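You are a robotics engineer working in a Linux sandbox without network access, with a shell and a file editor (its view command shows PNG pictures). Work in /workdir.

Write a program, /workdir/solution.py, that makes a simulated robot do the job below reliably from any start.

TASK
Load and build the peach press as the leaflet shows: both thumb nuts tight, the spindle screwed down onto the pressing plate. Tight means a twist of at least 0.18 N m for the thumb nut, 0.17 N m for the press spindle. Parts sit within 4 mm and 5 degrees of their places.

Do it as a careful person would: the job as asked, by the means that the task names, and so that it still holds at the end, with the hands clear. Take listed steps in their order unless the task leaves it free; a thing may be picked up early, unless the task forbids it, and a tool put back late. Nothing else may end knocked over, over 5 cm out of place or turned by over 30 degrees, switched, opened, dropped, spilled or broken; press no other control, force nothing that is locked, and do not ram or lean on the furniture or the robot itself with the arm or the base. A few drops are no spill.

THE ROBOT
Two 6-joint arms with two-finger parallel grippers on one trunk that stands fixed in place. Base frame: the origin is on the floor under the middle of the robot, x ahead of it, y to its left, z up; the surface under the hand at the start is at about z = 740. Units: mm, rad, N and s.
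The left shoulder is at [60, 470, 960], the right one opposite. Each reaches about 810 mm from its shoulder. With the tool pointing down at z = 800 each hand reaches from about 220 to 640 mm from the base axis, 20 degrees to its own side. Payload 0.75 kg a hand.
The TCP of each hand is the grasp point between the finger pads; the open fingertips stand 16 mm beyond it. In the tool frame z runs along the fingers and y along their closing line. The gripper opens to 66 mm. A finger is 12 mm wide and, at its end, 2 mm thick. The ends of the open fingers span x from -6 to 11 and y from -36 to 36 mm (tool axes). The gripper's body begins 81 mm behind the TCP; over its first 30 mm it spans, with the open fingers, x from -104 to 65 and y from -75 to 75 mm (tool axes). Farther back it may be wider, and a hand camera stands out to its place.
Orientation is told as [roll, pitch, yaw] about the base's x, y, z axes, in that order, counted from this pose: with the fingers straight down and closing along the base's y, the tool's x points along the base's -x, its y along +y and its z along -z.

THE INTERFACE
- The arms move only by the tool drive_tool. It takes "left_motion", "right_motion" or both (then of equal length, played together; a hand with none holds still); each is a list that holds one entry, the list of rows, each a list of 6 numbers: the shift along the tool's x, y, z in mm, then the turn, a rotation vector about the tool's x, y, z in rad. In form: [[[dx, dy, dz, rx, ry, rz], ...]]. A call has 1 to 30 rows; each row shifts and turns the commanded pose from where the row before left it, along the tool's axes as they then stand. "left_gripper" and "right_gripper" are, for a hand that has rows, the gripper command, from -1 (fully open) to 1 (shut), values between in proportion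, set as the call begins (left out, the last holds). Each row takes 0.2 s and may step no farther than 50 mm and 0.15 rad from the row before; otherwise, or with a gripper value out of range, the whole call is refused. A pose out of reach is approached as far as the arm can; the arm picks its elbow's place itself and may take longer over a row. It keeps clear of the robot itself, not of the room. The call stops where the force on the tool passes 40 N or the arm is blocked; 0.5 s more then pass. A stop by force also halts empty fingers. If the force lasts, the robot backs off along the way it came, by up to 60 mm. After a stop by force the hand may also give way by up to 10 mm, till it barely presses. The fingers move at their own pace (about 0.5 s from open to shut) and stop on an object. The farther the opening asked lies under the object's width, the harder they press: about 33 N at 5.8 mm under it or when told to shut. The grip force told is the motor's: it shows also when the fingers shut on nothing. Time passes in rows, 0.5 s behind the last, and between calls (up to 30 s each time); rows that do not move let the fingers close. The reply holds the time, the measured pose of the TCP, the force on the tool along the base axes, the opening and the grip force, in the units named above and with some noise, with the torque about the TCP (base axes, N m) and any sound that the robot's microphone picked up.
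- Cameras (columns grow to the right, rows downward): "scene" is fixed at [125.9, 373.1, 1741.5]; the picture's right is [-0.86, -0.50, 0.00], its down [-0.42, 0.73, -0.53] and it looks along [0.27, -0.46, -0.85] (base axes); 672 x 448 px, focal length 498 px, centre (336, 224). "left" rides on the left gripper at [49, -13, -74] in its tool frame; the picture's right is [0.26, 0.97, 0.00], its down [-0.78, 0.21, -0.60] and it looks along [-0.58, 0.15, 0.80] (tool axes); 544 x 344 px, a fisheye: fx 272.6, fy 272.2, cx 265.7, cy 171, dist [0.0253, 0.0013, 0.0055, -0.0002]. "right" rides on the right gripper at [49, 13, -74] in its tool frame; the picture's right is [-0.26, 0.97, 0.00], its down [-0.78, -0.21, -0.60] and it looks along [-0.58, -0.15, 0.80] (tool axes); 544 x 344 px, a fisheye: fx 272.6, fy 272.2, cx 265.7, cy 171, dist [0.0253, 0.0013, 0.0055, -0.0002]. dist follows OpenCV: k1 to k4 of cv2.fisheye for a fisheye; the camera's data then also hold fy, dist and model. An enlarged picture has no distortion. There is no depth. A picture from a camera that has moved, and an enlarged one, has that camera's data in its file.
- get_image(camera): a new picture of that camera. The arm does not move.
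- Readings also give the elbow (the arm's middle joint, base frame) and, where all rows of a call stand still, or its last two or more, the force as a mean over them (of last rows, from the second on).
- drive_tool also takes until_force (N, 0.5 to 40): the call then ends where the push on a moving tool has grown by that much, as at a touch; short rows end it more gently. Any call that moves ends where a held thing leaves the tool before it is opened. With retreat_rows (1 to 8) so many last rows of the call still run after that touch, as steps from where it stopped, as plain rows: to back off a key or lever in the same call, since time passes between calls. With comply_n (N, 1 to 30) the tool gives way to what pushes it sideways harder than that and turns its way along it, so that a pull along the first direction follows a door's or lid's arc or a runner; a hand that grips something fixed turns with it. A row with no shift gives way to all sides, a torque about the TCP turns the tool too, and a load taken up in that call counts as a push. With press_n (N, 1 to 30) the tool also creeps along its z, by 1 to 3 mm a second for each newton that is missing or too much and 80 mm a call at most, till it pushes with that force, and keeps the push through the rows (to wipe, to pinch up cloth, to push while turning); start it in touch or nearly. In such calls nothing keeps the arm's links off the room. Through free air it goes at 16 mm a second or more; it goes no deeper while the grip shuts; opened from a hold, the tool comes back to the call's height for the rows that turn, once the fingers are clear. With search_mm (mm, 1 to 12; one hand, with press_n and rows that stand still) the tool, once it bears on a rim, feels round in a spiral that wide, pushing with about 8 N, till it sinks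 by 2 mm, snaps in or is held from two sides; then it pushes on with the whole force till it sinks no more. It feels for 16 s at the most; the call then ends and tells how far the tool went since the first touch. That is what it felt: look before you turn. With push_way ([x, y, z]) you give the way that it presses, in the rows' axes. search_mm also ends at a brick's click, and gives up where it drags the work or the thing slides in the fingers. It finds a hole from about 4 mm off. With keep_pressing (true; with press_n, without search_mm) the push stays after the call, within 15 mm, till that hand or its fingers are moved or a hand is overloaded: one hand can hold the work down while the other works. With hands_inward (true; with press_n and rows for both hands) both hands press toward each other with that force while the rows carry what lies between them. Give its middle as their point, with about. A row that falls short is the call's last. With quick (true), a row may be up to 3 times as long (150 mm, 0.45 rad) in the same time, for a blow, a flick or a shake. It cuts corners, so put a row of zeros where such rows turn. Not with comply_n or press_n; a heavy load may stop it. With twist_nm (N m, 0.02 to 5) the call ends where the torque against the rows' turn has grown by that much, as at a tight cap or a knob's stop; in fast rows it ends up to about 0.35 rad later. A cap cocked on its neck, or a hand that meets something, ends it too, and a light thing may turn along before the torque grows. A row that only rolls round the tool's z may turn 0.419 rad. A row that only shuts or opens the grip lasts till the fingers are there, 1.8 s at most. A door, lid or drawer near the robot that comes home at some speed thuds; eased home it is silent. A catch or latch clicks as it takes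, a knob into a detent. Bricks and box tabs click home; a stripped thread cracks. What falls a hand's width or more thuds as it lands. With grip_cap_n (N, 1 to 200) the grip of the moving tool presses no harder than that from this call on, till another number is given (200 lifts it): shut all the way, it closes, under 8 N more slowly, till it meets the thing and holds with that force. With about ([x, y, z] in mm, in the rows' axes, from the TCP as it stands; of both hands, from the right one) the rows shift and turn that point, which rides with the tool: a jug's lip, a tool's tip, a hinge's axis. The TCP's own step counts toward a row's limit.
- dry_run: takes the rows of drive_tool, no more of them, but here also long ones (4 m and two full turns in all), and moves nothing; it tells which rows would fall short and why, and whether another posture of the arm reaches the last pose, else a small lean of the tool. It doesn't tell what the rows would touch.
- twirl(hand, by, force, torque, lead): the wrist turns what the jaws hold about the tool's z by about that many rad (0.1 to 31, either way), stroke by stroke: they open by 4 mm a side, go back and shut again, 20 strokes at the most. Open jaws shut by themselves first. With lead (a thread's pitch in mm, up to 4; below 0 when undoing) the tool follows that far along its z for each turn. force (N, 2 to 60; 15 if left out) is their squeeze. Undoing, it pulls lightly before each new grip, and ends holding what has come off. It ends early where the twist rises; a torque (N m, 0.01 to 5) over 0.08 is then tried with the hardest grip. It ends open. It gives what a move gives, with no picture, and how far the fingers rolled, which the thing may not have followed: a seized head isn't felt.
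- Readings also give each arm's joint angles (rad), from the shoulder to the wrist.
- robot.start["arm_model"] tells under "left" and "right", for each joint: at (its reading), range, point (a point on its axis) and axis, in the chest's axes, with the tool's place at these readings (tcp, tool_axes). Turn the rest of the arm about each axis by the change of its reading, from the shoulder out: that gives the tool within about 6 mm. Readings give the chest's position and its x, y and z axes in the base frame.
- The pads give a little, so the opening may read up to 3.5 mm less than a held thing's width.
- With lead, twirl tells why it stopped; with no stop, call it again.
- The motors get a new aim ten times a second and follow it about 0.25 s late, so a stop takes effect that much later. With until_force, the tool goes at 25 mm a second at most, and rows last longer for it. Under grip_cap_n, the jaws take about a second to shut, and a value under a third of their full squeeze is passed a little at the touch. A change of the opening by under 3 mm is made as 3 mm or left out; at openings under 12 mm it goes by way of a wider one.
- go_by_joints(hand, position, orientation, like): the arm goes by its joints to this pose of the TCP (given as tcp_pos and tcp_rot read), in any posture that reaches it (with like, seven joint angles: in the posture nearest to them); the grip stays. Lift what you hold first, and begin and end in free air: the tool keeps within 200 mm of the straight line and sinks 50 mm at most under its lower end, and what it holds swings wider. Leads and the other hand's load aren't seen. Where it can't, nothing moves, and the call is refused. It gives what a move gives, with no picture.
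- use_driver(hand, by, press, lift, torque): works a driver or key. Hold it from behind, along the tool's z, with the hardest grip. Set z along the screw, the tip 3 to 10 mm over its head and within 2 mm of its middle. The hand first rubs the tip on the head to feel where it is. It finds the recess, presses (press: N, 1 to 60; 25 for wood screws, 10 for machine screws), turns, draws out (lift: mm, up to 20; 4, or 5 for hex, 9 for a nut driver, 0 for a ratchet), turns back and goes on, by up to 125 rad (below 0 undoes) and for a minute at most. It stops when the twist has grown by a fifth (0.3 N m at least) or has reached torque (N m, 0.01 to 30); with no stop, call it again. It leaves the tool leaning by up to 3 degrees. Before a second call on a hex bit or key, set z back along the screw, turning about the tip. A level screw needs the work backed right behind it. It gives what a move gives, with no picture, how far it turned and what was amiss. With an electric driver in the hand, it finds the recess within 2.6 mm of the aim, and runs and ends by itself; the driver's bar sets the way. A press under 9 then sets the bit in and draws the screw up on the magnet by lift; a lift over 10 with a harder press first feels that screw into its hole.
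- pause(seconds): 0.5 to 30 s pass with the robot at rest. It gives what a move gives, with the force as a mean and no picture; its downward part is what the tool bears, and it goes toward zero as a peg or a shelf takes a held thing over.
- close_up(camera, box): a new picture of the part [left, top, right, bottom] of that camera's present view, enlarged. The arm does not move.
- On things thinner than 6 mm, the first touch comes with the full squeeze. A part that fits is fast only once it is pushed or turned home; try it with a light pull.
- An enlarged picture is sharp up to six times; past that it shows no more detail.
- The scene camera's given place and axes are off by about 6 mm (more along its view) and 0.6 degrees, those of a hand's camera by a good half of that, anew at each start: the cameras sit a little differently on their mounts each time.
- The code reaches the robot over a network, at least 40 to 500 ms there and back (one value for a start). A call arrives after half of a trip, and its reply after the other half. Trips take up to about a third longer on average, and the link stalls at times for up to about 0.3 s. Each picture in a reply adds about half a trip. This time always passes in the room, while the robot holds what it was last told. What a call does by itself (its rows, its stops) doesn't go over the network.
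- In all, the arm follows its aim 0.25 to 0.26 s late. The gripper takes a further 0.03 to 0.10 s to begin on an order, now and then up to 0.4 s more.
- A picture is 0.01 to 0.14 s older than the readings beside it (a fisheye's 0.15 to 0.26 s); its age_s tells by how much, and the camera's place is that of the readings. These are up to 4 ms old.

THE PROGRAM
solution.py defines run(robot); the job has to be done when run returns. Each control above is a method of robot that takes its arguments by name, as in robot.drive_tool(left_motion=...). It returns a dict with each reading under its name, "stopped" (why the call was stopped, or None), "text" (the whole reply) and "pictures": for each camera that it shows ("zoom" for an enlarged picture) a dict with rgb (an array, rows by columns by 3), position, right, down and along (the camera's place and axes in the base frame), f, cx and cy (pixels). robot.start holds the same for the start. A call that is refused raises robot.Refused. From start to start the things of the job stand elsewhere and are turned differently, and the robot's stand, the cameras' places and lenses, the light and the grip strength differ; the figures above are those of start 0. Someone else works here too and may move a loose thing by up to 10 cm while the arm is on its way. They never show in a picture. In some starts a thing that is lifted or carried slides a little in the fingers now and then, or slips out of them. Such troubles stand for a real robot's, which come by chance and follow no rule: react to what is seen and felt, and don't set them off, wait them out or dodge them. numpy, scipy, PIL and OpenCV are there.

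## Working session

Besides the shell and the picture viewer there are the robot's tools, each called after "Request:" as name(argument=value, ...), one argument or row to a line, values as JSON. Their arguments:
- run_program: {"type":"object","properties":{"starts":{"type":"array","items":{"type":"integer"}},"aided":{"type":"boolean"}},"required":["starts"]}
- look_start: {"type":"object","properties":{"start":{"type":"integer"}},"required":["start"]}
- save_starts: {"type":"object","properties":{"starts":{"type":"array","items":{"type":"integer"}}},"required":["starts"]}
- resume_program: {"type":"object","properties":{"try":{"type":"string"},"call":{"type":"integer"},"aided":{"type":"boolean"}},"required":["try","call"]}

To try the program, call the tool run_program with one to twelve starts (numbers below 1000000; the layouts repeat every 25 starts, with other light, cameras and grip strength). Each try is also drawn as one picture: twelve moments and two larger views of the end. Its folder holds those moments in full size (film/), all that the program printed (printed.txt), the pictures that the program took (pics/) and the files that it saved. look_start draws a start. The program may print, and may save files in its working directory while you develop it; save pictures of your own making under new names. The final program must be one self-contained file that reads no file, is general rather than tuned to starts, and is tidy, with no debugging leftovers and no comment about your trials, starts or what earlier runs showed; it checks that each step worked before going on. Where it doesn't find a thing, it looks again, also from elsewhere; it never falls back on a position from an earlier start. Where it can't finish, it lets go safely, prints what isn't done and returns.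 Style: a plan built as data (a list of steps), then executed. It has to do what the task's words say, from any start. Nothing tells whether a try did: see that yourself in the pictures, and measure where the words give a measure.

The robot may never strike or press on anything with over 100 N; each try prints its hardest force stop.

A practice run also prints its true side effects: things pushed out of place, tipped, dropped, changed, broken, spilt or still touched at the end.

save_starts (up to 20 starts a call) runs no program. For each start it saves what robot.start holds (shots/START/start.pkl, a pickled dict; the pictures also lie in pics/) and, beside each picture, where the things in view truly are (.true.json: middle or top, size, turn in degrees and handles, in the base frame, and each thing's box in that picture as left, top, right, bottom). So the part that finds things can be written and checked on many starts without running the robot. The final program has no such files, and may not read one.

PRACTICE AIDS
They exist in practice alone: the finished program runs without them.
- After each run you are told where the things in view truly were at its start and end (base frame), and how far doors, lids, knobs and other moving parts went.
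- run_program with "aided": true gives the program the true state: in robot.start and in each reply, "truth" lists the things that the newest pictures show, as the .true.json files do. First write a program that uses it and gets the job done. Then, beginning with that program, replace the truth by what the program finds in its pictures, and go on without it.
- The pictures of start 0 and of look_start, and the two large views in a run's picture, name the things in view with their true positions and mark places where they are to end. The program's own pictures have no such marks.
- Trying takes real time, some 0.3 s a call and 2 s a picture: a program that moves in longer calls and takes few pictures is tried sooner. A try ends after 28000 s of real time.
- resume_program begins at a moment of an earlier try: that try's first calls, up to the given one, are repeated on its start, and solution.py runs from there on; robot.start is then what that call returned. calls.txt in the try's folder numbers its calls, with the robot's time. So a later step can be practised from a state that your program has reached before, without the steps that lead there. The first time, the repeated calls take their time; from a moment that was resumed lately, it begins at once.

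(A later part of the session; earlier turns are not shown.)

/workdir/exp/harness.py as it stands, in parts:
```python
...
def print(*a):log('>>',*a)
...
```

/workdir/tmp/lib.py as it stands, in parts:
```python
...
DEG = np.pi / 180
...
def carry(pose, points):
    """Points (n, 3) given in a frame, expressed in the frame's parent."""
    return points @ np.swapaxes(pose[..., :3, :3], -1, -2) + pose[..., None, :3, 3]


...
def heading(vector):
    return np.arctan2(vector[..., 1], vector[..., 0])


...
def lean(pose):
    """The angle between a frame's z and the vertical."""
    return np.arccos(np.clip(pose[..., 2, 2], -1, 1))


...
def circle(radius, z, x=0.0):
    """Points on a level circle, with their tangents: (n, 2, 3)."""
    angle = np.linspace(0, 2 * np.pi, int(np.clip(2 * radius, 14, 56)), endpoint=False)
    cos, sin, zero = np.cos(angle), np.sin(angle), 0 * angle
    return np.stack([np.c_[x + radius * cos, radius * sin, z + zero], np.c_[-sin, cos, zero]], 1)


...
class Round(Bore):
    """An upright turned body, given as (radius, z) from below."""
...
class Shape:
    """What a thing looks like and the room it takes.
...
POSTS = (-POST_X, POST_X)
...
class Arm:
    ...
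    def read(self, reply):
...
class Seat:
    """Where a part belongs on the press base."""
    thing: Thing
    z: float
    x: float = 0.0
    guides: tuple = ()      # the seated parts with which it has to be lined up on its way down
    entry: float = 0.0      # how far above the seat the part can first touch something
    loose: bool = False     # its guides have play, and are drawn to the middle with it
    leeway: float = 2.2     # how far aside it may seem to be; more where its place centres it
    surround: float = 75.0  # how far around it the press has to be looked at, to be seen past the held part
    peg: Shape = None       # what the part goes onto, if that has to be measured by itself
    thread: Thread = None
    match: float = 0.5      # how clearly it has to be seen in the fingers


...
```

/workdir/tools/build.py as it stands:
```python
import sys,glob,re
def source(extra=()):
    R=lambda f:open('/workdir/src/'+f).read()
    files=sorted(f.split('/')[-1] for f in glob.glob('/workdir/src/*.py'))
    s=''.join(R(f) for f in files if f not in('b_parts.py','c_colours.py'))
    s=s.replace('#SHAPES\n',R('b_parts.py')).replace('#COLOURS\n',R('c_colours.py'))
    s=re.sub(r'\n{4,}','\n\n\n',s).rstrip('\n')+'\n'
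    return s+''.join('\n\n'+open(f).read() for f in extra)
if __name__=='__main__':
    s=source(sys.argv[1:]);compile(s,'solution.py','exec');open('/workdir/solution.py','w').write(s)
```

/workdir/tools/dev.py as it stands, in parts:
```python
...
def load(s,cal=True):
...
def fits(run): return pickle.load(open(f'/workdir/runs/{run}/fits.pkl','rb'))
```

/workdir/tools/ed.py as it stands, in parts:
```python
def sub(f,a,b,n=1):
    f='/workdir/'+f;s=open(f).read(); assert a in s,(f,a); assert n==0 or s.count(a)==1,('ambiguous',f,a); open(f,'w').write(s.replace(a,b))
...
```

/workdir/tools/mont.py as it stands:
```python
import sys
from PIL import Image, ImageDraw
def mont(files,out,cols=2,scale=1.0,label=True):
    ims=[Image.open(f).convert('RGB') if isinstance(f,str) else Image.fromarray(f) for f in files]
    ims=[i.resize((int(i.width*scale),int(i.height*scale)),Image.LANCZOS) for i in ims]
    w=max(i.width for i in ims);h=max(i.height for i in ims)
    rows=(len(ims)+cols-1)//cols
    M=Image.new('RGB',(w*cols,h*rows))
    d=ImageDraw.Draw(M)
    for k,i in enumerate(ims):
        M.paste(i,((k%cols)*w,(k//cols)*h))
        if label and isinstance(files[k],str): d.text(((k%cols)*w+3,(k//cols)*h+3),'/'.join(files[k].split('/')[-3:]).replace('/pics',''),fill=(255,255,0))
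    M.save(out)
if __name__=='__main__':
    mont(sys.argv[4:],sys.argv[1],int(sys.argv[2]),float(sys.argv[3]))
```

```bash
cd /workdir && cat runs/058_start64/log.txt | cut -c1-170 | sed -n 71,110p; cat src/b_parts.py; awk '$1>=626 && $1<=652' runs/058_start64/trace.txt | cut -c1-150
```

```text
[785 1222s 1064] >> cross bar: it does not go down, trying again
[786 1225s 1072] !! drive_tool ['stopped in row 8 (right hand): the held thing left the tool; the commanded pose is now the measured one']
[786 1225s 1072] >> cross bar: the cross bar slipped out of the fingers
[788 1228s 1074] >> cross bar: looking for it again
[793 1235s 1079]   ~ look drain(373,-58,760,93,0) ring0(373,-59,772,-177,0)
[793 1235s 1079]   find_caught BAR e0.16 p0.61 s1.00 moved [-11.5  -8.   -2. ] [-5.4  3.8  1.1] 
[793 1235s 1079]   find_caught BAR e0.17 p0.56 s1.00 moved [-7.3 -2.6 -4.2] [-0.  -1.5 -0.6] 
[793 1235s 1079]   find_caught BAR e0.16 p0.62 s0.98 moved [-2.1 -0.1 -4. ] [-1.7  1.9 -0.1] 
[793 1235s 1080]   find_caught BAR e0.15 p0.60 s0.93 moved [ 3.6  2.6 -8.3] [0.8 1.9 0.7] truth [17.3 15.3  4.5]
[802 1251s 1096]   examine BAR e0.74 p1.00 s0.96 moved [-1.6  0.5 10.5] [-4.6  2.   1.7] truth [  4.7  -2.9 -10. ]
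[802 1251s 1096]   examine BAR e0.11 p0.75 s0.90 moved [-5.4  2.3 -2.4] [ 2.6  5.8 -3.7] truth [22.3  3.7 11.1]
[802 1251s 1097]   examine BAR e0.44 p0.88 s1.00 moved [-1.1 -0.5 -2.7] [-3.9  1.5 -2.2] truth [ -5.9 -23.2 -13.4]
[802 1251s 1097]   examine BAR e0.27 p0.81 s0.97 moved [0.9 0.5 4.1] [  0.1   0.1 -12. ] 
[802 1251s 1097]   examine BAR e0.78 p0.98 s0.98 moved [0.8 1.6 2.4] [-4.6 -2.  -5.9] truth [ 12.  -12.8 -15.7]
[802 1251s 1098]   examine BAR e0.22 p0.62 s0.89 moved [ 1.5 -1.9 -3.4] [-12.5  -6.2   0.4] 
[802 1251s 1098]   examine BAR e0.70 p1.00 s0.95 moved [ 0.6 -1.3 -6.9] [-4.4 -3.9 -1.4] truth [  3.5  -1.9 -13.5]
[802 1251s 1099]   examine BAR e0.29 p0.66 s0.90 moved [-0.3  3.   2.5] [ -4.  -13.   -0.3] truth [24.5  9.3 11.3]
[802 1251s 1099]   examine BAR e0.72 p1.00 s0.96 moved [-1.3 -3.9 -6.7] [-3.4 -1.6  0.4] truth [ 4.8 -3.7 -1.9]
[806 1260s 1105]   recheck BAR e0.86 p1.00 s0.77 moved [-1.8  0.5  8.9] [ 0.2  4.8 -0.4] truth [ 4.9 -4.3 -0.1]
[810 1265s 1109]   recheck BAR e0.86 p1.00 s0.80 moved [-0.4  1.  -1.8] [3.2 0.1 0. ] truth [ 4.7 -4.6 -0.6]
[824 1280s 1120]   grip right 29.8 20.6 tilt 7 q [0.92, 0.54, 1.45, -0.02, 1.12, 1.39]
[829 1287s 1136]   ~ look bar(372,-61,913,-40,2)
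[829 1287s 1136]   measure_load BAR e0.84 p1.00 s0.59 moved [-0.4 -0.  -1.1] [-0.5 -1.8  0.5] truth [ 4.5 -4.3 -0.3]
[829 1287s 1136]   measure_load BAR e0.84 p1.00 s0.60 moved [-0.5  0.1 -1.2] [-0.2 -1.8  0.5] truth [ 4.6 -4.4 -0.4]
[831 1289s 1139]   ~ look bar(372,-60,913,-40,2)
[831 1289s 1139]   measure PRESS e0.61 p0.43 s0.23 moved [-0.4  0.2  0.3] [-0.5  0.   0. ] truth [ 2.4 -6.2  0.8]
[834 1294s 1146]   onto_peg STUDS e0.62 p1.00 s0.50 moved [-0.3 -4.3  0.1] [0.2 0.1 0. ] 
[855 1316s 1204]   ~ look drain(374,-58,760,93,0) bar(375,-57,865,-41,0)
[855 1316s 1204]   measure_load BAR e0.85 p1.00 s0.57 moved [-0.3  0.1 -0.3] [ 0.2 -0.1 -1. ] truth [ 4.3 -4.3 -1.5]
[855 1316s 1205]   measure_load BAR e0.83 p1.00 s0.56 moved [-0.9  0.6 -0.8] [ 2.   0.1 -0.9] truth [ 4.5 -4.8 -2. ]
[861 1325s 1214]   ~ look ring0(373,-58,772,-177,0) bar(374,-57,863,-41,0)
[861 1325s 1215]   measure PRESS e0.61 p0.74 s0.44 moved [-0.4 -0.3 -0.2] [-0.4  0.1  0.1] truth [ 3.  -6.   0.3]
[861 1325s 1215]   is_seated BAR e0.88 p1.00 s0.82 moved [-0.4 -2.8 -0.8] [ 0.2 -0.4 -1.5] truth [ 4.9 -4.2 -1. ]
[861 1325s 1215] == 11 first thumb nut, tight
[866 1333s 1221]   recheck NUT e0.76 p0.62 s1.00 moved [ 0.6 -1.   1.3] [-0.  -0.1  0. ] truth [ 4.9 -6.3  1.8]
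[875 1344s 1228]   grip right 29.1 21.1 tilt 12 q [-0.0, 0.38, 2.26, 0.14, 0.74, -0.02]
[879 1354s 1238]   measure_load NUT e0.81 p1.00 s0.74 moved [-0.2  0.1  0.8] [-0.3 -0.  -0. ] truth [ 4.7 -3.5 -0.9]
[879 1354s 1238]   measure_load NUT e0.81 p1.00 s0.74 moved [-0.3  0.1  0.9] [-0.4  0.  -0. ] truth [ 4.7 -3.6 -0.8]
[881 1356s 1241]   measure PRESS e0.62 p0.80 s0.56 moved [0.5 0.4 0.2] [-0.1  0.3  0.3] truth [ 2.4 -5.6  0.7]
[884 1360s 1246]   onto_peg STUD e0.85 p1.00 s1.00 moved [-1.  -4.8 -0.1] [ 0.1 -0.1  0. ] 
def around(radius, z, count=10):
    angle = np.linspace(0, 2 * np.pi, count, endpoint=False)
    return np.c_[radius * np.cos(angle), radius * np.sin(angle), z + 0 * angle]


def spots(xs, ys, z):
    return np.array(grid(xs, ys, [z]), float).T


POST_X, BASE_TOP, RECESS_FLOOR, POST_TOP, STUD_TOP = 78.0, 17.0, 12.0, 115.0, 143.0
POSTS = (-POST_X, POST_X)
PEDESTAL, DISH_FLOOR = 20.0, 4.0

BASE = Shape([Block((-100, -65, 0), (100, 65, BASE_TOP),
                    [Bore((48.7, RECESS_FLOOR), (48.7, 16), (50, BASE_TOP), blind=True)])]
             + [Round((8, BASE_TOP), (8, POST_TOP), x=x) for x in POSTS]
             + [Round((4, POST_TOP), (4, STUD_TOP - 1), (3, STUD_TOP), x=x) for x in POSTS],
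             paints={'green': spots((-94, -60, -20, 20, 60, 94), (-59, -30, 30, 59), BASE_TOP)}, symmetry=np.pi)
STUDS = Shape([Round((4, 0), (4, 27), (3, 28), x=x) for x in POSTS], [circle(8, 0, x) for x in POSTS])
STUD = Shape([Round((4, -7.5), (4, 3.5), (3, 4.5))])     # as it stands out of the bar, from where a nut first rests
PAN = Shape([Round((46.5, 0), (56, 27), bores=[Bore((46.4, 4.3), (54.8, 27), blind=True)]),
             Round((4, 4.3), (4, 10), (2.5, 12))],
            paints={'grey': np.vstack([around(38, 5), around(18, 5, 5)])})
DRAIN = Shape([Round((28, 0), (28, 7.6), bores=[Bore((4.6, 6.4), (5.8, 7.6))])],
              paints={'slate': np.vstack([around(26, 7.6), around(9, 7.6, 4)])},
              rests=[shift(z=PEDESTAL), shift()])
RING = Shape([Round((24.5, 0), (26.1, 8), (24.5, 16), bores=[Bore((9, 16))])], [circle(11.5, 16)],
             paints={'peach': np.vstack([around(21, 16), around(15, 16, 5)])},
             rests=[shift(z=DISH_FLOOR), shift()], falls=(90,))
DIVIDER = Shape([Round((28, 1), (28, 3.8), (27, 5))], paints={'white': np.vstack([around(23, 5), around(8, 5, 4)])},
                rests=[shift(z=PEDESTAL), shift()])
SLEEVE = Shape([Round((32.5, 0), (32.5, 65.6), bores=[Bore((29.5, 0), (29.5, 64.3), (31, 66))])], falls=(90,))
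PRESSER = Shape([Round((28.1, 0), (28.1, 5.2), (26.7, 6.8)), Round((11, 6.8), (11, 34.1)),
                 Round((8.8, 34.1), (8.8, 37))],
                paints={'brown': around(20, 6.8), 'grey': around(4, 37, 4)},
                rests=[shift(z=PEDESTAL), shift()], falls=(120, 180))
BAR = Shape([Block((-94, -15, 0), (94, 15, 16), [Bore((5.4, 16), x=x) for x in POSTS] + [Bore((7.4, 16))])],
            [circle(12.4, 16)], paints={'green': spots((-89, -62, -42, -22, 22, 42, 62, 89), (-9, 9), 16)},
            symmetry=np.pi, wobble=0.18, falls=(90, -90, 180))
NUT = Shape([Round((9, 0), (9, 5.4)), Round((15, 5.4), (15, 16.5), (14.5, 17), bores=[Bore((4.4, 16.3), (4.9, 17))])],
            paints={'brass': around(10, 17, 8)}, falls=(42, 90, 180), detail=-0.05)
SPINDLE = Shape([Round((3, 0), (4.4, 1.5), (4.4, 16)), Round((6, 16), (6, 61)), Knob(23.7, 1.1, 61, 78, 1.0)],
                paints={'red': np.vstack([around(19, 65, 7), around(19, 74, 7)])}, wobble=0.1, spins=(0, 15, 30, 45),
                rests=[shift(-50, 0, 3.5) @ turn('y', 71 * DEG), shift(-50, 0, 28) @ turn('y', 90 * DEG),
                       shift(z=78) @ DOWN])
DISH = Shape([Block((-80, -45, 0), (80, 45, DISH_FLOOR))]
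             + [Block((-80, y, DISH_FLOOR), (80, y + 5, 7)) for y in (-45, 40)]
             + [Block((x, -45, DISH_FLOOR), (x + 5, 45, 7)) for x in (-80, 75)],
             paints={'grey': np.vstack([spots((-70, 0, 70), (-30, 0, 30), DISH_FLOOR)])}, symmetry=np.pi)
BOARD = Shape([Block((-125, -40, 0), (125, 40, 9))] + [Round((20, 9), (20, PEDESTAL), x=x) for x in (-85, 0, 85)],
              paints={'brown': spots((-119, -43, 43, 119), (-33, -20, 20, 33), 9)}, symmetry=np.pi)
REST = Shape([Block((-130, -25, 0), (130, 25, 5)), Block((80, -25, 5), (130, 25, 40), [Bore((7, 40), x=105)])]
             + [Block((x - 4.7, -25, 5), (x + 4.7, 25, 15.3)) for x in (-80, 20)],
             paints={'brown': np.vstack([spots((-120, -95, -60, -30, 0, 45), (-17, 17), 5),
                                         spots((88, 122), (-17, 17), 40)])}, symmetry=2 * np.pi)
TRAYS = (DISH, BOARD, REST)
# The leaflet faces the robot to within 40 degrees.
LEAFLET = Shape([Block((-210, 0, -1), (210, 297, 0))], symmetry=80 * DEG, wobble=0.01,
                paints={'grey': spots(range(-200, 201, 40), (9, 50, 100, 160), 0),
                        'wood': np.vstack([spots(range(-200, 201, 40), [-10], 20), spots((-226, 226), (5, 20), 0)])},
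                rests=[turn('z', -130 * DEG) @ turn('x', 63 * DEG)])
BEHIND_LEAFLET = Shape([Block((-215, 0, -500), (215, 297, -25))])
626 992 r follow<straight<pick 6 [433.3, -374.7, 782.7] [0.21, 0.45, 1.95, 0.12, 0.75, 1.56] F [1, 0, -8] o 29.8 
627 999 r follow<travel<hover 30 [421.7, -132.8, 942.1] [0.7, 0.44, 1.35, 0.12, 1.25, -0.8] F [-9, -8, -5] o 29.8 
628 1002 r follow<travel<hover 11 [370.2, -67.0, 919.8] [0.87, 0.59, 1.17, 0.12, 1.4, -1.56] F [-10, -10, -4] o 29.8 
633 1009 r follow<straight<peek 7 [432.9, -74.5, 915.6] [0.77, 0.76, 0.88, 0.12, 1.53, -1.66] F [-12, -12, -6] o 29.8 
636 1013 r follow<straight<lower 11 [371.9, -64.4, 907.6] [0.87, 0.62, 1.16, 0.11, 1.38, -1.56] F [8, 9, -4] o 29.8 
637 1014 r settle<lower<set_in 1 [370.8, -65.3, 905.7] [0.87, 0.62, 1.17, 0.11, 1.38, -1.56] F [8, 8, 0] o 29.8 
638 1015 r settle<lower<set_in 1 [370.6, -65.4, 905.4] [0.87, 0.62, 1.17, 0.11, 1.38, -1.56] F [1, 2, -3] o 29.8 
639 1016 r settle<lower<set_in 1 [370.9, -64.9, 905.5] [0.87, 0.62, 1.17, 0.11, 1.38, -1.56] F [-4, -5, -4] o 29.8 
640 1017 r settle<lower<set_in 1 [371.4, -64.3, 907.1] [0.87, 0.62, 1.17, 0.11, 1.38, -1.56] F [-6, -8, -5] o 29.8 
641 1018 r settle<lower<set_in 1 [372.6, -63.0, 905.9] [0.87, 0.62, 1.17, 0.11, 1.37, -1.56] F [6, 7, 0] o 29.8 
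642 1019 r settle<lower<set_in 1 [372.2, -62.7, 903.2] [0.87, 0.62, 1.18, 0.11, 1.35, -1.55] F [3, 3, -1] o 29.8 
643 1020 r settle<lower<set_in 1 [372.1, -62.7, 903.0] [0.87, 0.62, 1.18, 0.11, 1.35, -1.55] F [8, 10, 5] o 29.8 
644 1021 r settle<lower<set_in 1 [371.5, -63.9, 896.2] [0.87, 0.62, 1.21, 0.11, 1.32, -1.55] F [10, 12, 3] o 29.8 
645 1022 r settle<lower<set_in 1 [371.7, -63.6, 893.3] [0.87, 0.62, 1.22, 0.11, 1.31, -1.55] F [10, 13, 5] o 29.8 
646 1023 r settle<lower<set_in 1 [371.7, -63.6, 893.1] [0.87, 0.61, 1.23, 0.11, 1.3, -1.55] F [10, 13, 8] o 29.8 
647 1024 r settle<lower<set_in 4 [371.5, -63.7, 893.1] [0.88, 0.61, 1.23, 0.11, 1.3, -1.55] F [5, 7, 1] o 29.8 
648 1026 r settle<lower<set_in 4 [371.4, -63.7, 893.2] [0.88, 0.62, 1.22, 0.11, 1.31, -1.56] F [0, 2, -2] o 29.8 
649 1027 r settle<lower<set_in 1 [371.7, -63.6, 893.1] [0.88, 0.62, 1.22, 0.11, 1.31, -1.56] F [8, 11, 8] o 29.8 
650 1028 r settle<lower<set_in 4 [371.6, -63.6, 893.0] [0.88, 0.62, 1.22, 0.11, 1.31, -1.56] F [-2, 0, 0] o 29.8 
651 1031 r follow<straight<set_in 8 [370.2, -64.6, 921.0] [0.87, 0.61, 1.13, 0.11, 1.43, -1.56] F [3, 3, 2] o 0.0 STOP
652 1032 l grip<free<careful 1 [367.2, 473.7, 1090.7] [-0.01, -0.17, 1.66, 0.0, 1.65, -0.01] F [1, 1, 0] o 65.7 
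```

```bash
cd /workdir; cat tmp/barstat.py
```

```text
import glob,re,numpy as np
num=lambda s:np.array(list(map(float,s.split())))
for d in sorted(glob.glob('runs/04[6-9]_*')+glob.glob('runs/05[146]_*')):
    try:L=open(d+'/log.txt').read().split('== 9 cross')[1].split('== 10')[0].split('\n')
    except Exception:continue
    bar=None;yaw=None;last=None;out=[]
    for l in L:
        m=re.search(r'bar\((-?\d+),(-?\d+),(\d+),(-?\d+),(\d+)\)',l)
        if m and int(m[3])>890:yaw=np.radians(int(m[4]))
        m=re.search(r'measure_load BAR.*truth \[(.*?)\]',l)
        if m:bar=num(m[1]);n=int(l[1:].split()[0])
        m=re.search(r'measure PRESS e(\S+) p\S+ s(\S+) moved \[(.*?)\] \[(.*?)\] truth \[(.*?)\]',l)
        if m and bar is not None and yaw is not None and int(l[1:].split()[0])-n<=4:
            e=num(m[5])-bar;c,s=np.cos(yaw),np.sin(yaw);last=f'({c*e[0]+s*e[1]:.1f},{-s*e[0]+c*e[1]:.1f},{e[2]:.1f})'
        if 'does not go down' in l:out.append(f'{last}JAM');last=None
        if 'is_seated' in l and last:out.append(last);last=None
    print(d[5:].replace('_start','/'),*out,end='; ')
```

```bash
cd /workdir && ls runs/058_start64/ov*.jpg | tr '\n' ' ' | sed 's/runs\/058_start64\///g'; python tools/mont.py tmp/m.png 3 0.9 runs/058_start64/ov{0630,0632,0635,0688,0772,0834}.jpg
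```

```text
ov0612.jpg ov0630.jpg ov0632.jpg ov0635.jpg ov0659.jpg ov0662.jpg ov0666.jpg ov0683.jpg ov0685.jpg ov0688.jpg ov0712.jpg ov0718.jpg ov0723.jpg ov0734.jpg ov0739.jpg ov0742.jpg ov0748.jpg ov0767.jpg ov0769.jpg ov0772.jpg ov0793.jpg ov0802.jpg ov0806.jpg ov0810.jpg ov0829.jpg ov0831.jpg ov0834.jpg ov0855.jpg ov0861.jpg ov0866.jpg ov0879.jpg ov0881.jpg ov0884.jpg ov0901.jpg ov0906.jpg ov0911.jpg ov0926.jpg ov0939.jpg ov0949.jpg ov0964.jpg ov0978.jpg ov0993.jpg ov1002.jpg ov1010.jpg 
```

View /workdir/tmp/m.png

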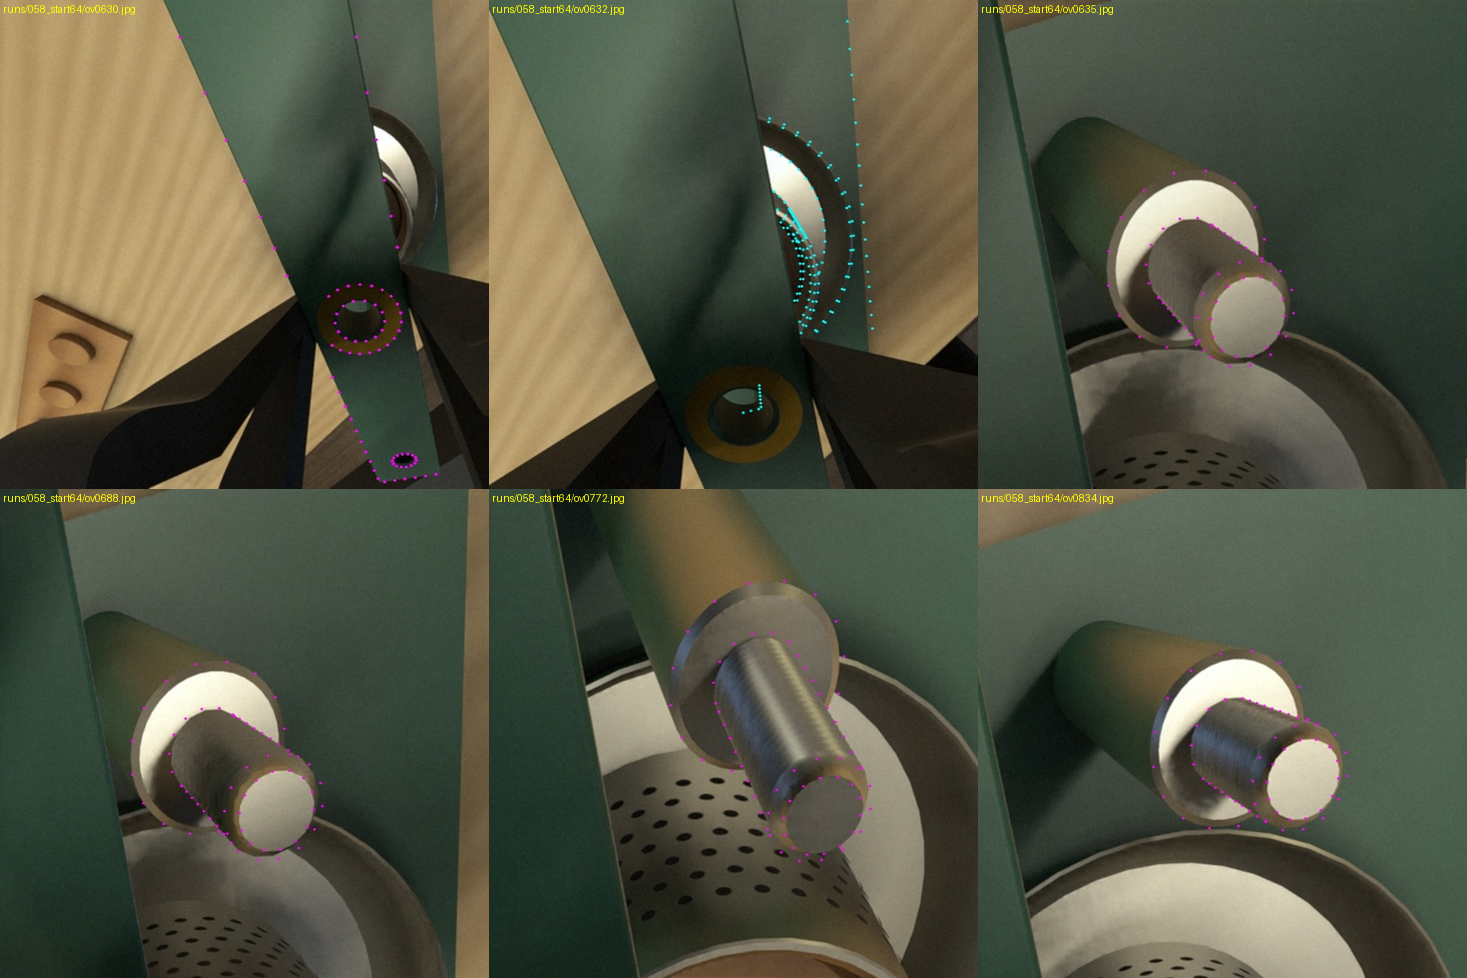

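```bash
cd /workdir && cat > tmp/t70.py <<'E'
exec(open('/workdir/tools/dev.py').read())
import pickle,sys
for run in sys.argv[1:]:
  F=pickle.load(open(f'runs/{run}/fits.pkl','rb'))
  for f in F:
    if f['who'] in('measure','onto_peg','is_seated','measure_load','find_base') and (f['name'] in('PRESS','BAR','STUDS','STUD','BASE')):
        p=f['pose'];st=carry(p,np.array([[78,0,0],[-78,0,0.]]))[:,:2] if f['name']!='STUD' else p[:2,3]
        print(f['n'],f['side'][0],f['who'][:8],f['name'],p[:3,3].round(1),'yaw %.2f'%((heading(p[:3,0])/DEG+90)%180-90),'lean %.1f'%(lean(p)/DEG), 'cam',f['tool'][:3,3].round())
E
python tmp/t70.py 056_start64 | grep "PRESS\|BASE" | tail -12; python tmp/t70.py 058_start64 | head -40
```

```text
203 l measure PRESS [378.8 -62.4 739.7] yaw -41.08 lean 0.4 cam [375. -50. 818.]
231 r measure PRESS [379.  -63.5 739.1] yaw -42.09 lean 0.1 cam [383. -65. 803.]
246 r measure PRESS [378.9 -63.  739. ] yaw -41.63 lean 0.5 cam [394. -66. 829.]
272 l measure PRESS [378.3 -63.  740.3] yaw -39.91 lean 0.1 cam [379. -60. 818.]
293 l measure PRESS [378.6 -63.1 740.8] yaw -39.97 lean 0.2 cam [373. -48. 839.]
319 r measure PRESS [378.6 -62.9 738.5] yaw -40.12 lean 0.2 cam [378. -58. 829.]
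342 r measure PRESS [378.2 -62.9 739.9] yaw -39.95 lean 0.0 cam [370. -51. 847.]
509 l measure PRESS [378.6 -62.3 739.9] yaw -40.76 lean 0.5 cam [405. -51. 883.]
554 l measure PRESS [378.5 -62.4 741.4] yaw -40.60 lean 0.7 cam [401. -36. 868.]
576 l measure PRESS [378.7 -62.5 740. ] yaw -40.52 lean 0.5 cam [372. -57. 879.]
606 l measure PRESS [378.8 -62.1 739.9] yaw -40.28 lean 1.0 cam [359. -46. 874.]
630 r measure PRESS [378.7 -63.5 741.1] yaw -41.95 lean 0.6 cam [379. -65. 920.]
630 r measure_ BAR [377.  -65.2 897.7] yaw -40.09 lean 0.6 cam [377. -66. 916.]
630 r measure_ BAR [377.  -65.1 897.6] yaw -40.09 lean 0.7 cam [377. -66. 916.]
632 r measure PRESS [378.1 -63.2 739. ] yaw -40.03 lean 0.1 cam [377. -65. 916.]
635 r onto_peg STUDS [378.  -62.8 854.1] yaw -40.03 lean 0.2 cam [439. -74. 912.]
683 r measure_ BAR [378.8 -64.8 883.9] yaw -39.65 lean 1.4 cam [379. -64. 905.]
683 r measure_ BAR [377.3 -63.4 881.2] yaw -39.96 lean 1.3 cam [379. -64. 905.]
685 r measure PRESS [378.3 -63.1 739.4] yaw -40.02 lean 0.3 cam [379. -64. 905.]
688 r onto_peg STUDS [377.7 -62.8 854.1] yaw -40.02 lean 0.2 cam [436. -75. 895.]
712 r measure_ BAR [373.9 -61.1 853.3] yaw -40.35 lean 1.6 cam [374. -61. 878.]
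712 r measure_ BAR [392.  -76.4 859.2] yaw -38.12 lean 24.9 cam [374. -61. 878.]
718 r measure_ BAR [370.4 -58.6 897.3] yaw -37.83 lean 2.6 cam [382. -68. 924.]
718 r measure_ BAR [370.8 -57.3 904.1] yaw -38.83 lean 24.0 cam [382. -68. 924.]
718 r measure_ BAR [371.1 -59.8 896.7] yaw -39.72 lean 1.2 cam [382. -68. 924.]
723 r measure_ BAR [ 538.8 -162.   761.8] yaw 88.51 lean 0.8 cam [ 539. -147.  789.]
723 r measure_ BAR [ 538.7 -165.9  764. ] yaw 89.01 lean 15.3 cam [ 539. -147.  789.]
767 r measure_ BAR [375.3 -62.8 903. ] yaw -40.12 lean 1.1 cam [375. -63. 924.]
767 r measure_ BAR [375.3 -62.7 903. ] yaw -40.12 lean 1.2 cam [375. -63. 924.]
769 r measure PRESS [376.7 -62.3 741.1] yaw -40.34 lean 1.0 cam [375. -62. 924.]
772 r onto_peg STUDS [378.4 -59.9 856. ] yaw -40.34 lean 0.8 cam [310. -44. 921.]
829 r measure_ BAR [376.4 -64.9 904.7] yaw -39.73 lean 2.8 cam [377. -66. 925.]
829 r measure_ BAR [376.4 -65.1 904.6] yaw -39.72 lean 2.6 cam [377. -66. 925.]
831 r measure PRESS [376.9 -62.7 740.3] yaw -40.31 lean 0.5 cam [377. -65. 925.]
834 r onto_peg STUDS [379.2 -60.4 855.4] yaw -40.31 lean 0.4 cam [313. -58. 924.]
855 r measure_ BAR [379.4 -61.2 855.5] yaw -41.65 lean 0.7 cam [379. -61. 876.]
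855 r measure_ BAR [379.4 -61.9 855. ] yaw -41.60 lean 1.1 cam [379. -61. 876.]
861 r measure PRESS [377.4 -62.7 739.8] yaw -40.17 lean 0.4 cam [378. -56. 928.]
861 r is_seate BAR [378.9 -61.2 854. ] yaw -41.67 lean 0.3 cam [378. -56. 928.]
881 r measure PRESS [376.7 -62.7 740.2] yaw -39.90 lean 0.3 cam [311. -12. 916.]
884 r onto_peg STUD [320.   -9.4 878.2] yaw -39.66 lean 0.2 cam [302.  12. 912.]
906 r measure PRESS [376.6 -62.2 739.9] yaw -40.02 lean 0.3 cam [310.  -1. 945.]
911 l measure PRESS [377.  -62.2 740. ] yaw -40.28 lean 0.5 cam [318. -12. 933.]
```

```bash
cd /workdir && sed -n '/^class Sketch/,/^def fit_held/p' src/c_vision.py; sed -n '/def calibrate/,/^    def [a-z_]*(self/p' src/f_finding.py
```

```text
class Sketch:
    """The edges and coloured spots of a shape that a view should show with the shape near a pose."""

    def __init__(self, view, shape, pose, others=()):
        self.view, self.from_base = view, invert(view.pose)
        eye = view.eye
        local_eye = carry(invert(pose), eye[None])[0]

        def shown(points):
            world = carry(pose, points)
            seen = view.sample(view.free, view.project(carry(self.from_base, world)))
            for other in others:
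                seen &= ~other.hides(world, eye)
            return seen

        edges = shape.outline(local_eye)
        seen = shown(edges[:, 0])
        self.edges, self.share = edges[seen], seen.mean()
        self.spots = [(name, marks[shown(marks)]) for name, marks in shape.paints.items()]

    def pixels(self, poses, points):
        return self.view.project(carry(self.from_base @ poses, points))

    def lines(self, poses, every=1):
        """The pixels of the edge points and the edges' normals there."""
        points, tangents = np.swapaxes(self.edges[::every], 0, 1)
        pixels = self.pixels(poses, points)
        return pixels, (self.pixels(poses, points + 0.1 * tangents) - pixels)[..., ::-1] * [-1, 1]

    def edge_score(self, poses, width, every=1):
        matches = self.view.edge_match(*self.lines(poses, every), width)
        return matches.sum(-1) / max(matches.shape[-1], 1)

    def paint_score(self, poses):
        scores = [self.view.sample(self.view.paint(name), self.pixels(poses, marks)).mean(-1, float)
                  for name, marks in self.spots if len(marks)]
        return np.mean(scores, 0) if scores else np.full(poses.shape[:-2], 0.5 if self.spots else 1.0)

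    def match(self, pose, reach):
        """Pairs the edge points with edges in the picture; gives the weighted misses for any pose."""
        pixels, normals = self.lines(pose)
        normals = unit(normals)
        offsets, strength = self.view.nearest_edges(pixels, normals, reach)
        found = pixels + offsets[:, None] * normals
        weights = np.sqrt(np.clip((strength - 0.008) / 0.06, 0, 1))
        return lambda poses: ((self.pixels(poses, self.edges[:, 0]) - found) * normals).sum(-1) * weights


@dataclass
class Fit:
    pose: np.ndarray
    edges: float = 0.0
    paint: float = 0.0
    share: float = 0.0

    @property
    def merit(self):
        return self.edges * (0.4 + 0.6 * self.paint) * min(1.0, 0.4 + self.share)

    @property
    def near_merit(self):
        """The merit from close by, where edges tell more and highlights may wash out the colour."""
        return self.edges * (0.8 + 0.2 * self.paint) * min(1.0, 0.6 + self.share)


def fit(view, shape, guess, spread, others=(), pivot=None):
    """The pose near a guess at which a shape best matches a view.

    `spread` is the doubt in the guess: three shifts and three turns along the axes of the frame `pivot`,
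    which by default are the base's axes through the shape's middle.
    """
    pivot = shift(*carry(guess, shape.middle[None])[0]) if pivot is None else pivot
    spinning = 0.1 * np.abs(guess[:3, 2] @ pivot[:3, :3]) * (len(shape.spins) > 1)
    spread = np.maximum(np.maximum(spread, 1e-5), np.r_[0, 0, 0, spinning])
    return max((fit_from(view, shape, guess @ turn('z', spin * DEG), spread, others, pivot) for spin in shape.spins),
               key=lambda found: found.edges)


def fit_from(view, shape, guess, spread, others, pivot):
    """A random search over ever smaller steps, then a least-squares match of the edges."""
    random = np.random.default_rng(0)

    def posed(steps):
        return pivot @ pose_of(steps * spread) @ invert(pivot) @ guess

    sketch = Sketch(view, shape, guess, others)
    if len(sketch.edges) < 16:
        return Fit(guess)
    marks = sketch.edges[:, 0]
    slope = (sketch.pixels(posed(1e-3 * np.eye(6)), marks) - sketch.pixels(guess, marks)) / 1e-3
    effect = np.einsum('inu,jnu->ij', slope, slope) / len(sketch.edges)
    blur = np.sqrt(np.trace(effect) / 3)
    steps = np.vstack([np.zeros(6), random.normal(size=(int(np.clip(300 * blur, 600, 5000)), 6))])
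    while blur > 0.8:
        poses = posed(steps)
        merit = (sketch.edge_score(poses, 1.5 + 0.35 * blur, len(sketch.edges) // (60 if blur > 4 else 140) + 1)
                 + 0.7 * sketch.paint_score(poses) - 0.004 * (steps ** 2).sum(1))
        parents = steps[np.argsort(-merit)[:30]]
        if blur > 5:
            sketch = Sketch(view, shape, posed(parents[0]), others)
            if len(sketch.edges) < 16:
                return Fit(guess)
        blur *= 0.7
        scatter = np.linalg.cholesky(np.linalg.inv(effect / (0.3 * blur) ** 2 + 6 * np.eye(6)))
        steps = np.vstack([parents, np.repeat(parents, 18, 0) + random.normal(size=(540, 6)) @ scatter.T])
    step = steps[0]
    for reach in (3.5, 2.5, 2.0):
        sketch = Sketch(view, shape, posed(step), others)
        if len(sketch.edges) < 16:
            return Fit(guess)
        misses = sketch.match(posed(step), reach)
        for _ in range(4):
            miss = misses(posed(step))
            slope = (misses(posed(step + 1e-3 * np.eye(6))) - miss) / 1e-3
            weighted = slope * 0.5 / (1 + (miss / 0.6) ** 2)
            step = step - np.linalg.solve(weighted @ slope.T + np.eye(6), weighted @ miss + step)
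    pose = posed(step)
    return Fit(pose, sketch.edge_score(pose, 2.5), sketch.paint_score(pose), sketch.share)


def refit(view, shape, guess, near, wide, others=()):
    """A fit from close by: within the `near` spread, or within the `wide` one if that is clearly better."""
    first = fit(view, shape, guess, near, others)
    if first.near_merit > 0.66:
        return first
    second = fit(view, shape, guess, wide, others)
    return second if second.near_merit > first.near_merit + 0.06 else first


def fit_held(view, shape, guess, others):
    def calibrate(self, arm):
        """Looks at the base from many sides to learn where the arm and its camera truly are."""
        good = 0
        for count in (8, 12):
            for joints in self.calibration_postures(arm, count):
                if not self.room.travel(arm, joints, must=False):
                    continue
                far = length(arm.tool()[:3, 3] - self.base.middle) + 80
                view = arm.look(extent(self.base, 15 + far * (0.04 if good > 1 else 0.12)))
                seen = fit(view, self.base.shape, self.base.pose, [0.05 * far] * 3 + [0.05] * 3)
                if seen.merit > 0.5:
                    self.sightings.append((arm, view.joints, invert(view.pose) @ seen.pose))
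                    self.solve_errors()
                    good += 1
            if good >= 6:
                arm.mount_doubt = 1.2
                return self.room.park(arm)
        raise Trouble(f'the {arm.side} camera did not see the press base clearly')

    def solve_errors(self):
```

```bash
cd /workdir && cat tools/ed.py && cp -r src tmp/src_058 && cat > tmp/e.py <<'E'
import sys;sys.path.insert(0,'tools')
from ed import *
sub('b_parts',"STUDS = Shape([Round((4, 0), (4, 27), (3, 28), x=x) for x in POSTS], [circle(8, 0, x) for x in POSTS])\nSTUD = Shape([Round((4, -7.5), (4, 3.5), (3, 4.5))])     # as it stands out of the bar, from where a nut first rests",
"BARE_STUD = Shape([Round((4, 0), (4, 27), (3, 28))], [circle(8, 0)])\nSTUD_END = Shape([Round((4, -7.5), (4, 3.5), (3, 4.5))])     # as it stands out of the bar, from where a nut first rests")
sub('h_builder',"    peg: Shape = None       # what the part goes onto, if that has to be measured by itself\n",
"    peg: Shape = None       # what the part goes onto, if that has to be measured by itself\n    holes: tuple = (0.0,)   # where along the part such pegs go through it\n")
E
grep -n "def sub" -A8 tools/ed.py | head -3; grep -n "STUD\b\|STUDS" src/*.py
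```

```text
def sub(f,a,b,n=1):
    f='/workdir/'+f;s=open(f).read(); assert a in s,(f,a); assert n==0 or s.count(a)==1,('ambiguous',f,a); open(f,'w').write(s.replace(a,b))
def cut(f,a,b,new):
    f='/workdir/'+f;s=open(f).read();i=s.index(a);j=s.index(b,i) if b else len(s);open(f,'w').write(s[:i]+new+s[j:])
1:def sub(f,a,b,n=1):
2-    f='/workdir/'+f;s=open(f).read(); assert a in s,(f,a); assert n==0 or s.count(a)==1,('ambiguous',f,a); open(f,'w').write(s.replace(a,b))
3-def cut(f,a,b,new):
src/b_parts.py:19:STUDS = Shape([Round((4, 0), (4, 27), (3, 28), x=x) for x in POSTS], [circle(8, 0, x) for x in POSTS])
src/b_parts.py:20:STUD = Shape([Round((4, -7.5), (4, 3.5), (3, 4.5))])     # as it stands out of the bar, from where a nut first rests
src/i_job.py:247:ON_STUD = dict(z=STUD_TOP - 4.5, entry=4.5, leeway=5.5, peg=STUD, thread=NUT_THREAD)
src/i_job.py:264:     dict(name='cross bar', z=POST_TOP, entry=STUD_TOP - POST_TOP, leeway=3, peg=STUDS)),
src/i_job.py:265:    ('first thumb nut, tight', Job.screw_part, dict(name='first thumb nut', x=POST_X, **ON_STUD)),
src/i_job.py:266:    ('second thumb nut, tight', Job.screw_part, dict(name='second thumb nut', x=-POST_X, **ON_STUD)),
```

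```bash
cd /workdir && cat tools/dev.py | cut -c1-220; sed -n '/^class Round/,/^class [A-Z]/p' src/b_shapes.py | head -50; sed -n '/^def circle/,/^$/p' src/b_shapes.py
```

```text
import sys,glob,pickle,time,types
sys.path.insert(0,'/workdir/tools')
from build import source
from mont import mont
open('/workdir/tmp/lib.py','w').write(source());sys.path.insert(0,'/workdir/tmp')
from lib import *
np.set_printoptions(precision=2,suppress=True,linewidth=200)
DATA={int(f.split('start')[1].split('/')[0]):f for f in sorted(glob.glob('/workdir/runs/01[34]*/data.pkl'))}
def load(s,cal=True):
    D=pickle.load(open(DATA[s],'rb'));st=dict(D['start']);st['pictures']=D['lens'];st.setdefault('left_joint angles',[0]*7);st.setdefault('right_joint angles',[0]*7);rb=types.SimpleNamespace(start=st)
    arms={k:Arm(rb,k) for k in SHOULDERS};V=[]
    for sh in D['shots'][1:]:
        p=dict(sh['pic']);p['rgb']=cv2.imdecode(p['png'],1);a=arms[sh['side']];a.opening=sh['opening'];a.joints=arm_joints(a.given_root,camera_pose(p)@invert(a.given_mount));v=View(p,a);v.tag=sh['tag'];v.info=sh;V.append
    for a in arms.values():
        a.table_colour=table_colour([v for v in V if v.arm is a and v.tag=='survey'])
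    if cal:
        C=pickle.load(open(f'/workdir/tmp/cal{s}.pkl','rb'))
        for k,a in arms.items():a.correct(C[k]);a.mount_doubt=1.
        D['base']=C['base']
    return D,arms,V
def truth(D,name): return [t for t in D['truth'] if t['name']==name]
def tpose(t): return shift(*t['centre'][:2],TABLE)@turn('z',t['yaw']*DEG)
def draw(v,shape,pose,s=1,others=(),im=None,col=(255,0,255)):
    if im is None: im=cv2.resize(v.rgb,None,fx=s,fy=s,interpolation=cv2.INTER_CUBIC)
    k=Sketch(v,shape,pose,others)
    for u,w in k.pixels(pose,k.edges[:,0]):
        if abs(u)<2000 and abs(w)<2000: cv2.circle(im,(int(((u+.5)*s-.5)*16),int(((w+.5)*s-.5)*16)),18,col,-1,cv2.LINE_AA,4)
    return im
NAMES={'press base':BASE,'juice pan':PAN,'drain plate':DRAIN,'peach ring':RING,'divider plate':DIVIDER,'press sleeve':SLEEVE,'pressing plate':PRESSER,'cross bar':BAR,'thumb nut':NUT,'press spindle':SPINDLE,'fruit dish':D
def job_at(run,i):
    S=pickle.load(open(f'/workdir/runs/{run}/state{i}.pkl','rb'));st={'pictures':{a['side']:a['lens'] for a in S['arms']}}
    for a in S['arms']:
        for k,v in(('_tcp_pos',[400,0,1000]),('_tcp_rot',[0,0,0]),('_opening',66),('_ft_force',[0]*3),('_ft_torque',[0]*3),('_joint angles',[0]*7)):st[a['side']+k]=v
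    job=Job(types.SimpleNamespace(start=st))
    for a,d in zip(job.arms,S['arms']):a.__dict__.update(d);a.held=d['held'] and job.named[d['held']]
    for k,p in S['poses'].items():job.named[k].pose=p
    for k,p in S['seated'].items():job.named[k].pose=job.base.pose@p;job.press.add(job.named[k])
    job.room.front,job.room.right,job.room.floor=S['room'];return job
def fit_view(F):
    a=types.SimpleNamespace(opening=F['opening'],joints=None,tool=lambda j=None:F['tool'],mount=F['mount'],mount_doubt=1.2,table_colour=F['colour'],side=F['side'])
    return View(dict(rgb=cv2.imdecode(F['png'],1),f=F['f'],cx=F['c'][0],cy=F['c'][1]),a)
def fits(run): return pickle.load(open(f'/workdir/runs/{run}/fits.pkl','rb'))
class Round(Bore):
    """An upright turned body, given as (radius, z) from below."""

    def __init__(self, *profile, x=0.0, bores=()):
        super().__init__(*profile, x=x)
        self.bores = bores

    def distance(self, points):
        z = points[..., 2]
        return corner_distance(self.outside(points), np.maximum(self.heights[0] - z, z - self.heights[-1]))

    def flanks(self, eye):
        """The lines along which the wall turns away from the eye."""
        toward, lines = eye[:2] - [self.x, 0], []
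        for (r0, r1), (z0, z1) in zip(zip(self.radii, self.radii[1:]), zip(self.heights, self.heights[1:])):
            cosine = (r0 + (r1 - r0) / (z1 - z0) * (eye[2] - z0)) / max(length(toward), 1e-6)
            if z1 - z0 > 4 and abs(cosine) < 0.9:
                for angle in heading(toward) + np.array([1, -1]) * np.arccos(cosine):
                    ends = [(self.x + r * np.cos(angle), r * np.sin(angle), z) for r, z in ((r0, z0), (r1, z1))]
                    lines.append(segment(*ends, spacing=3.0))
        return lines


class Knob:
def circle(radius, z, x=0.0):
    """Points on a level circle, with their tangents: (n, 2, 3)."""
    angle = np.linspace(0, 2 * np.pi, int(np.clip(2 * radius, 14, 56)), endpoint=False)
    cos, sin, zero = np.cos(angle), np.sin(angle), 0 * angle
    return np.stack([np.c_[x + radius * cos, radius * sin, z + zero], np.c_[-sin, cos, zero]], 1)
```

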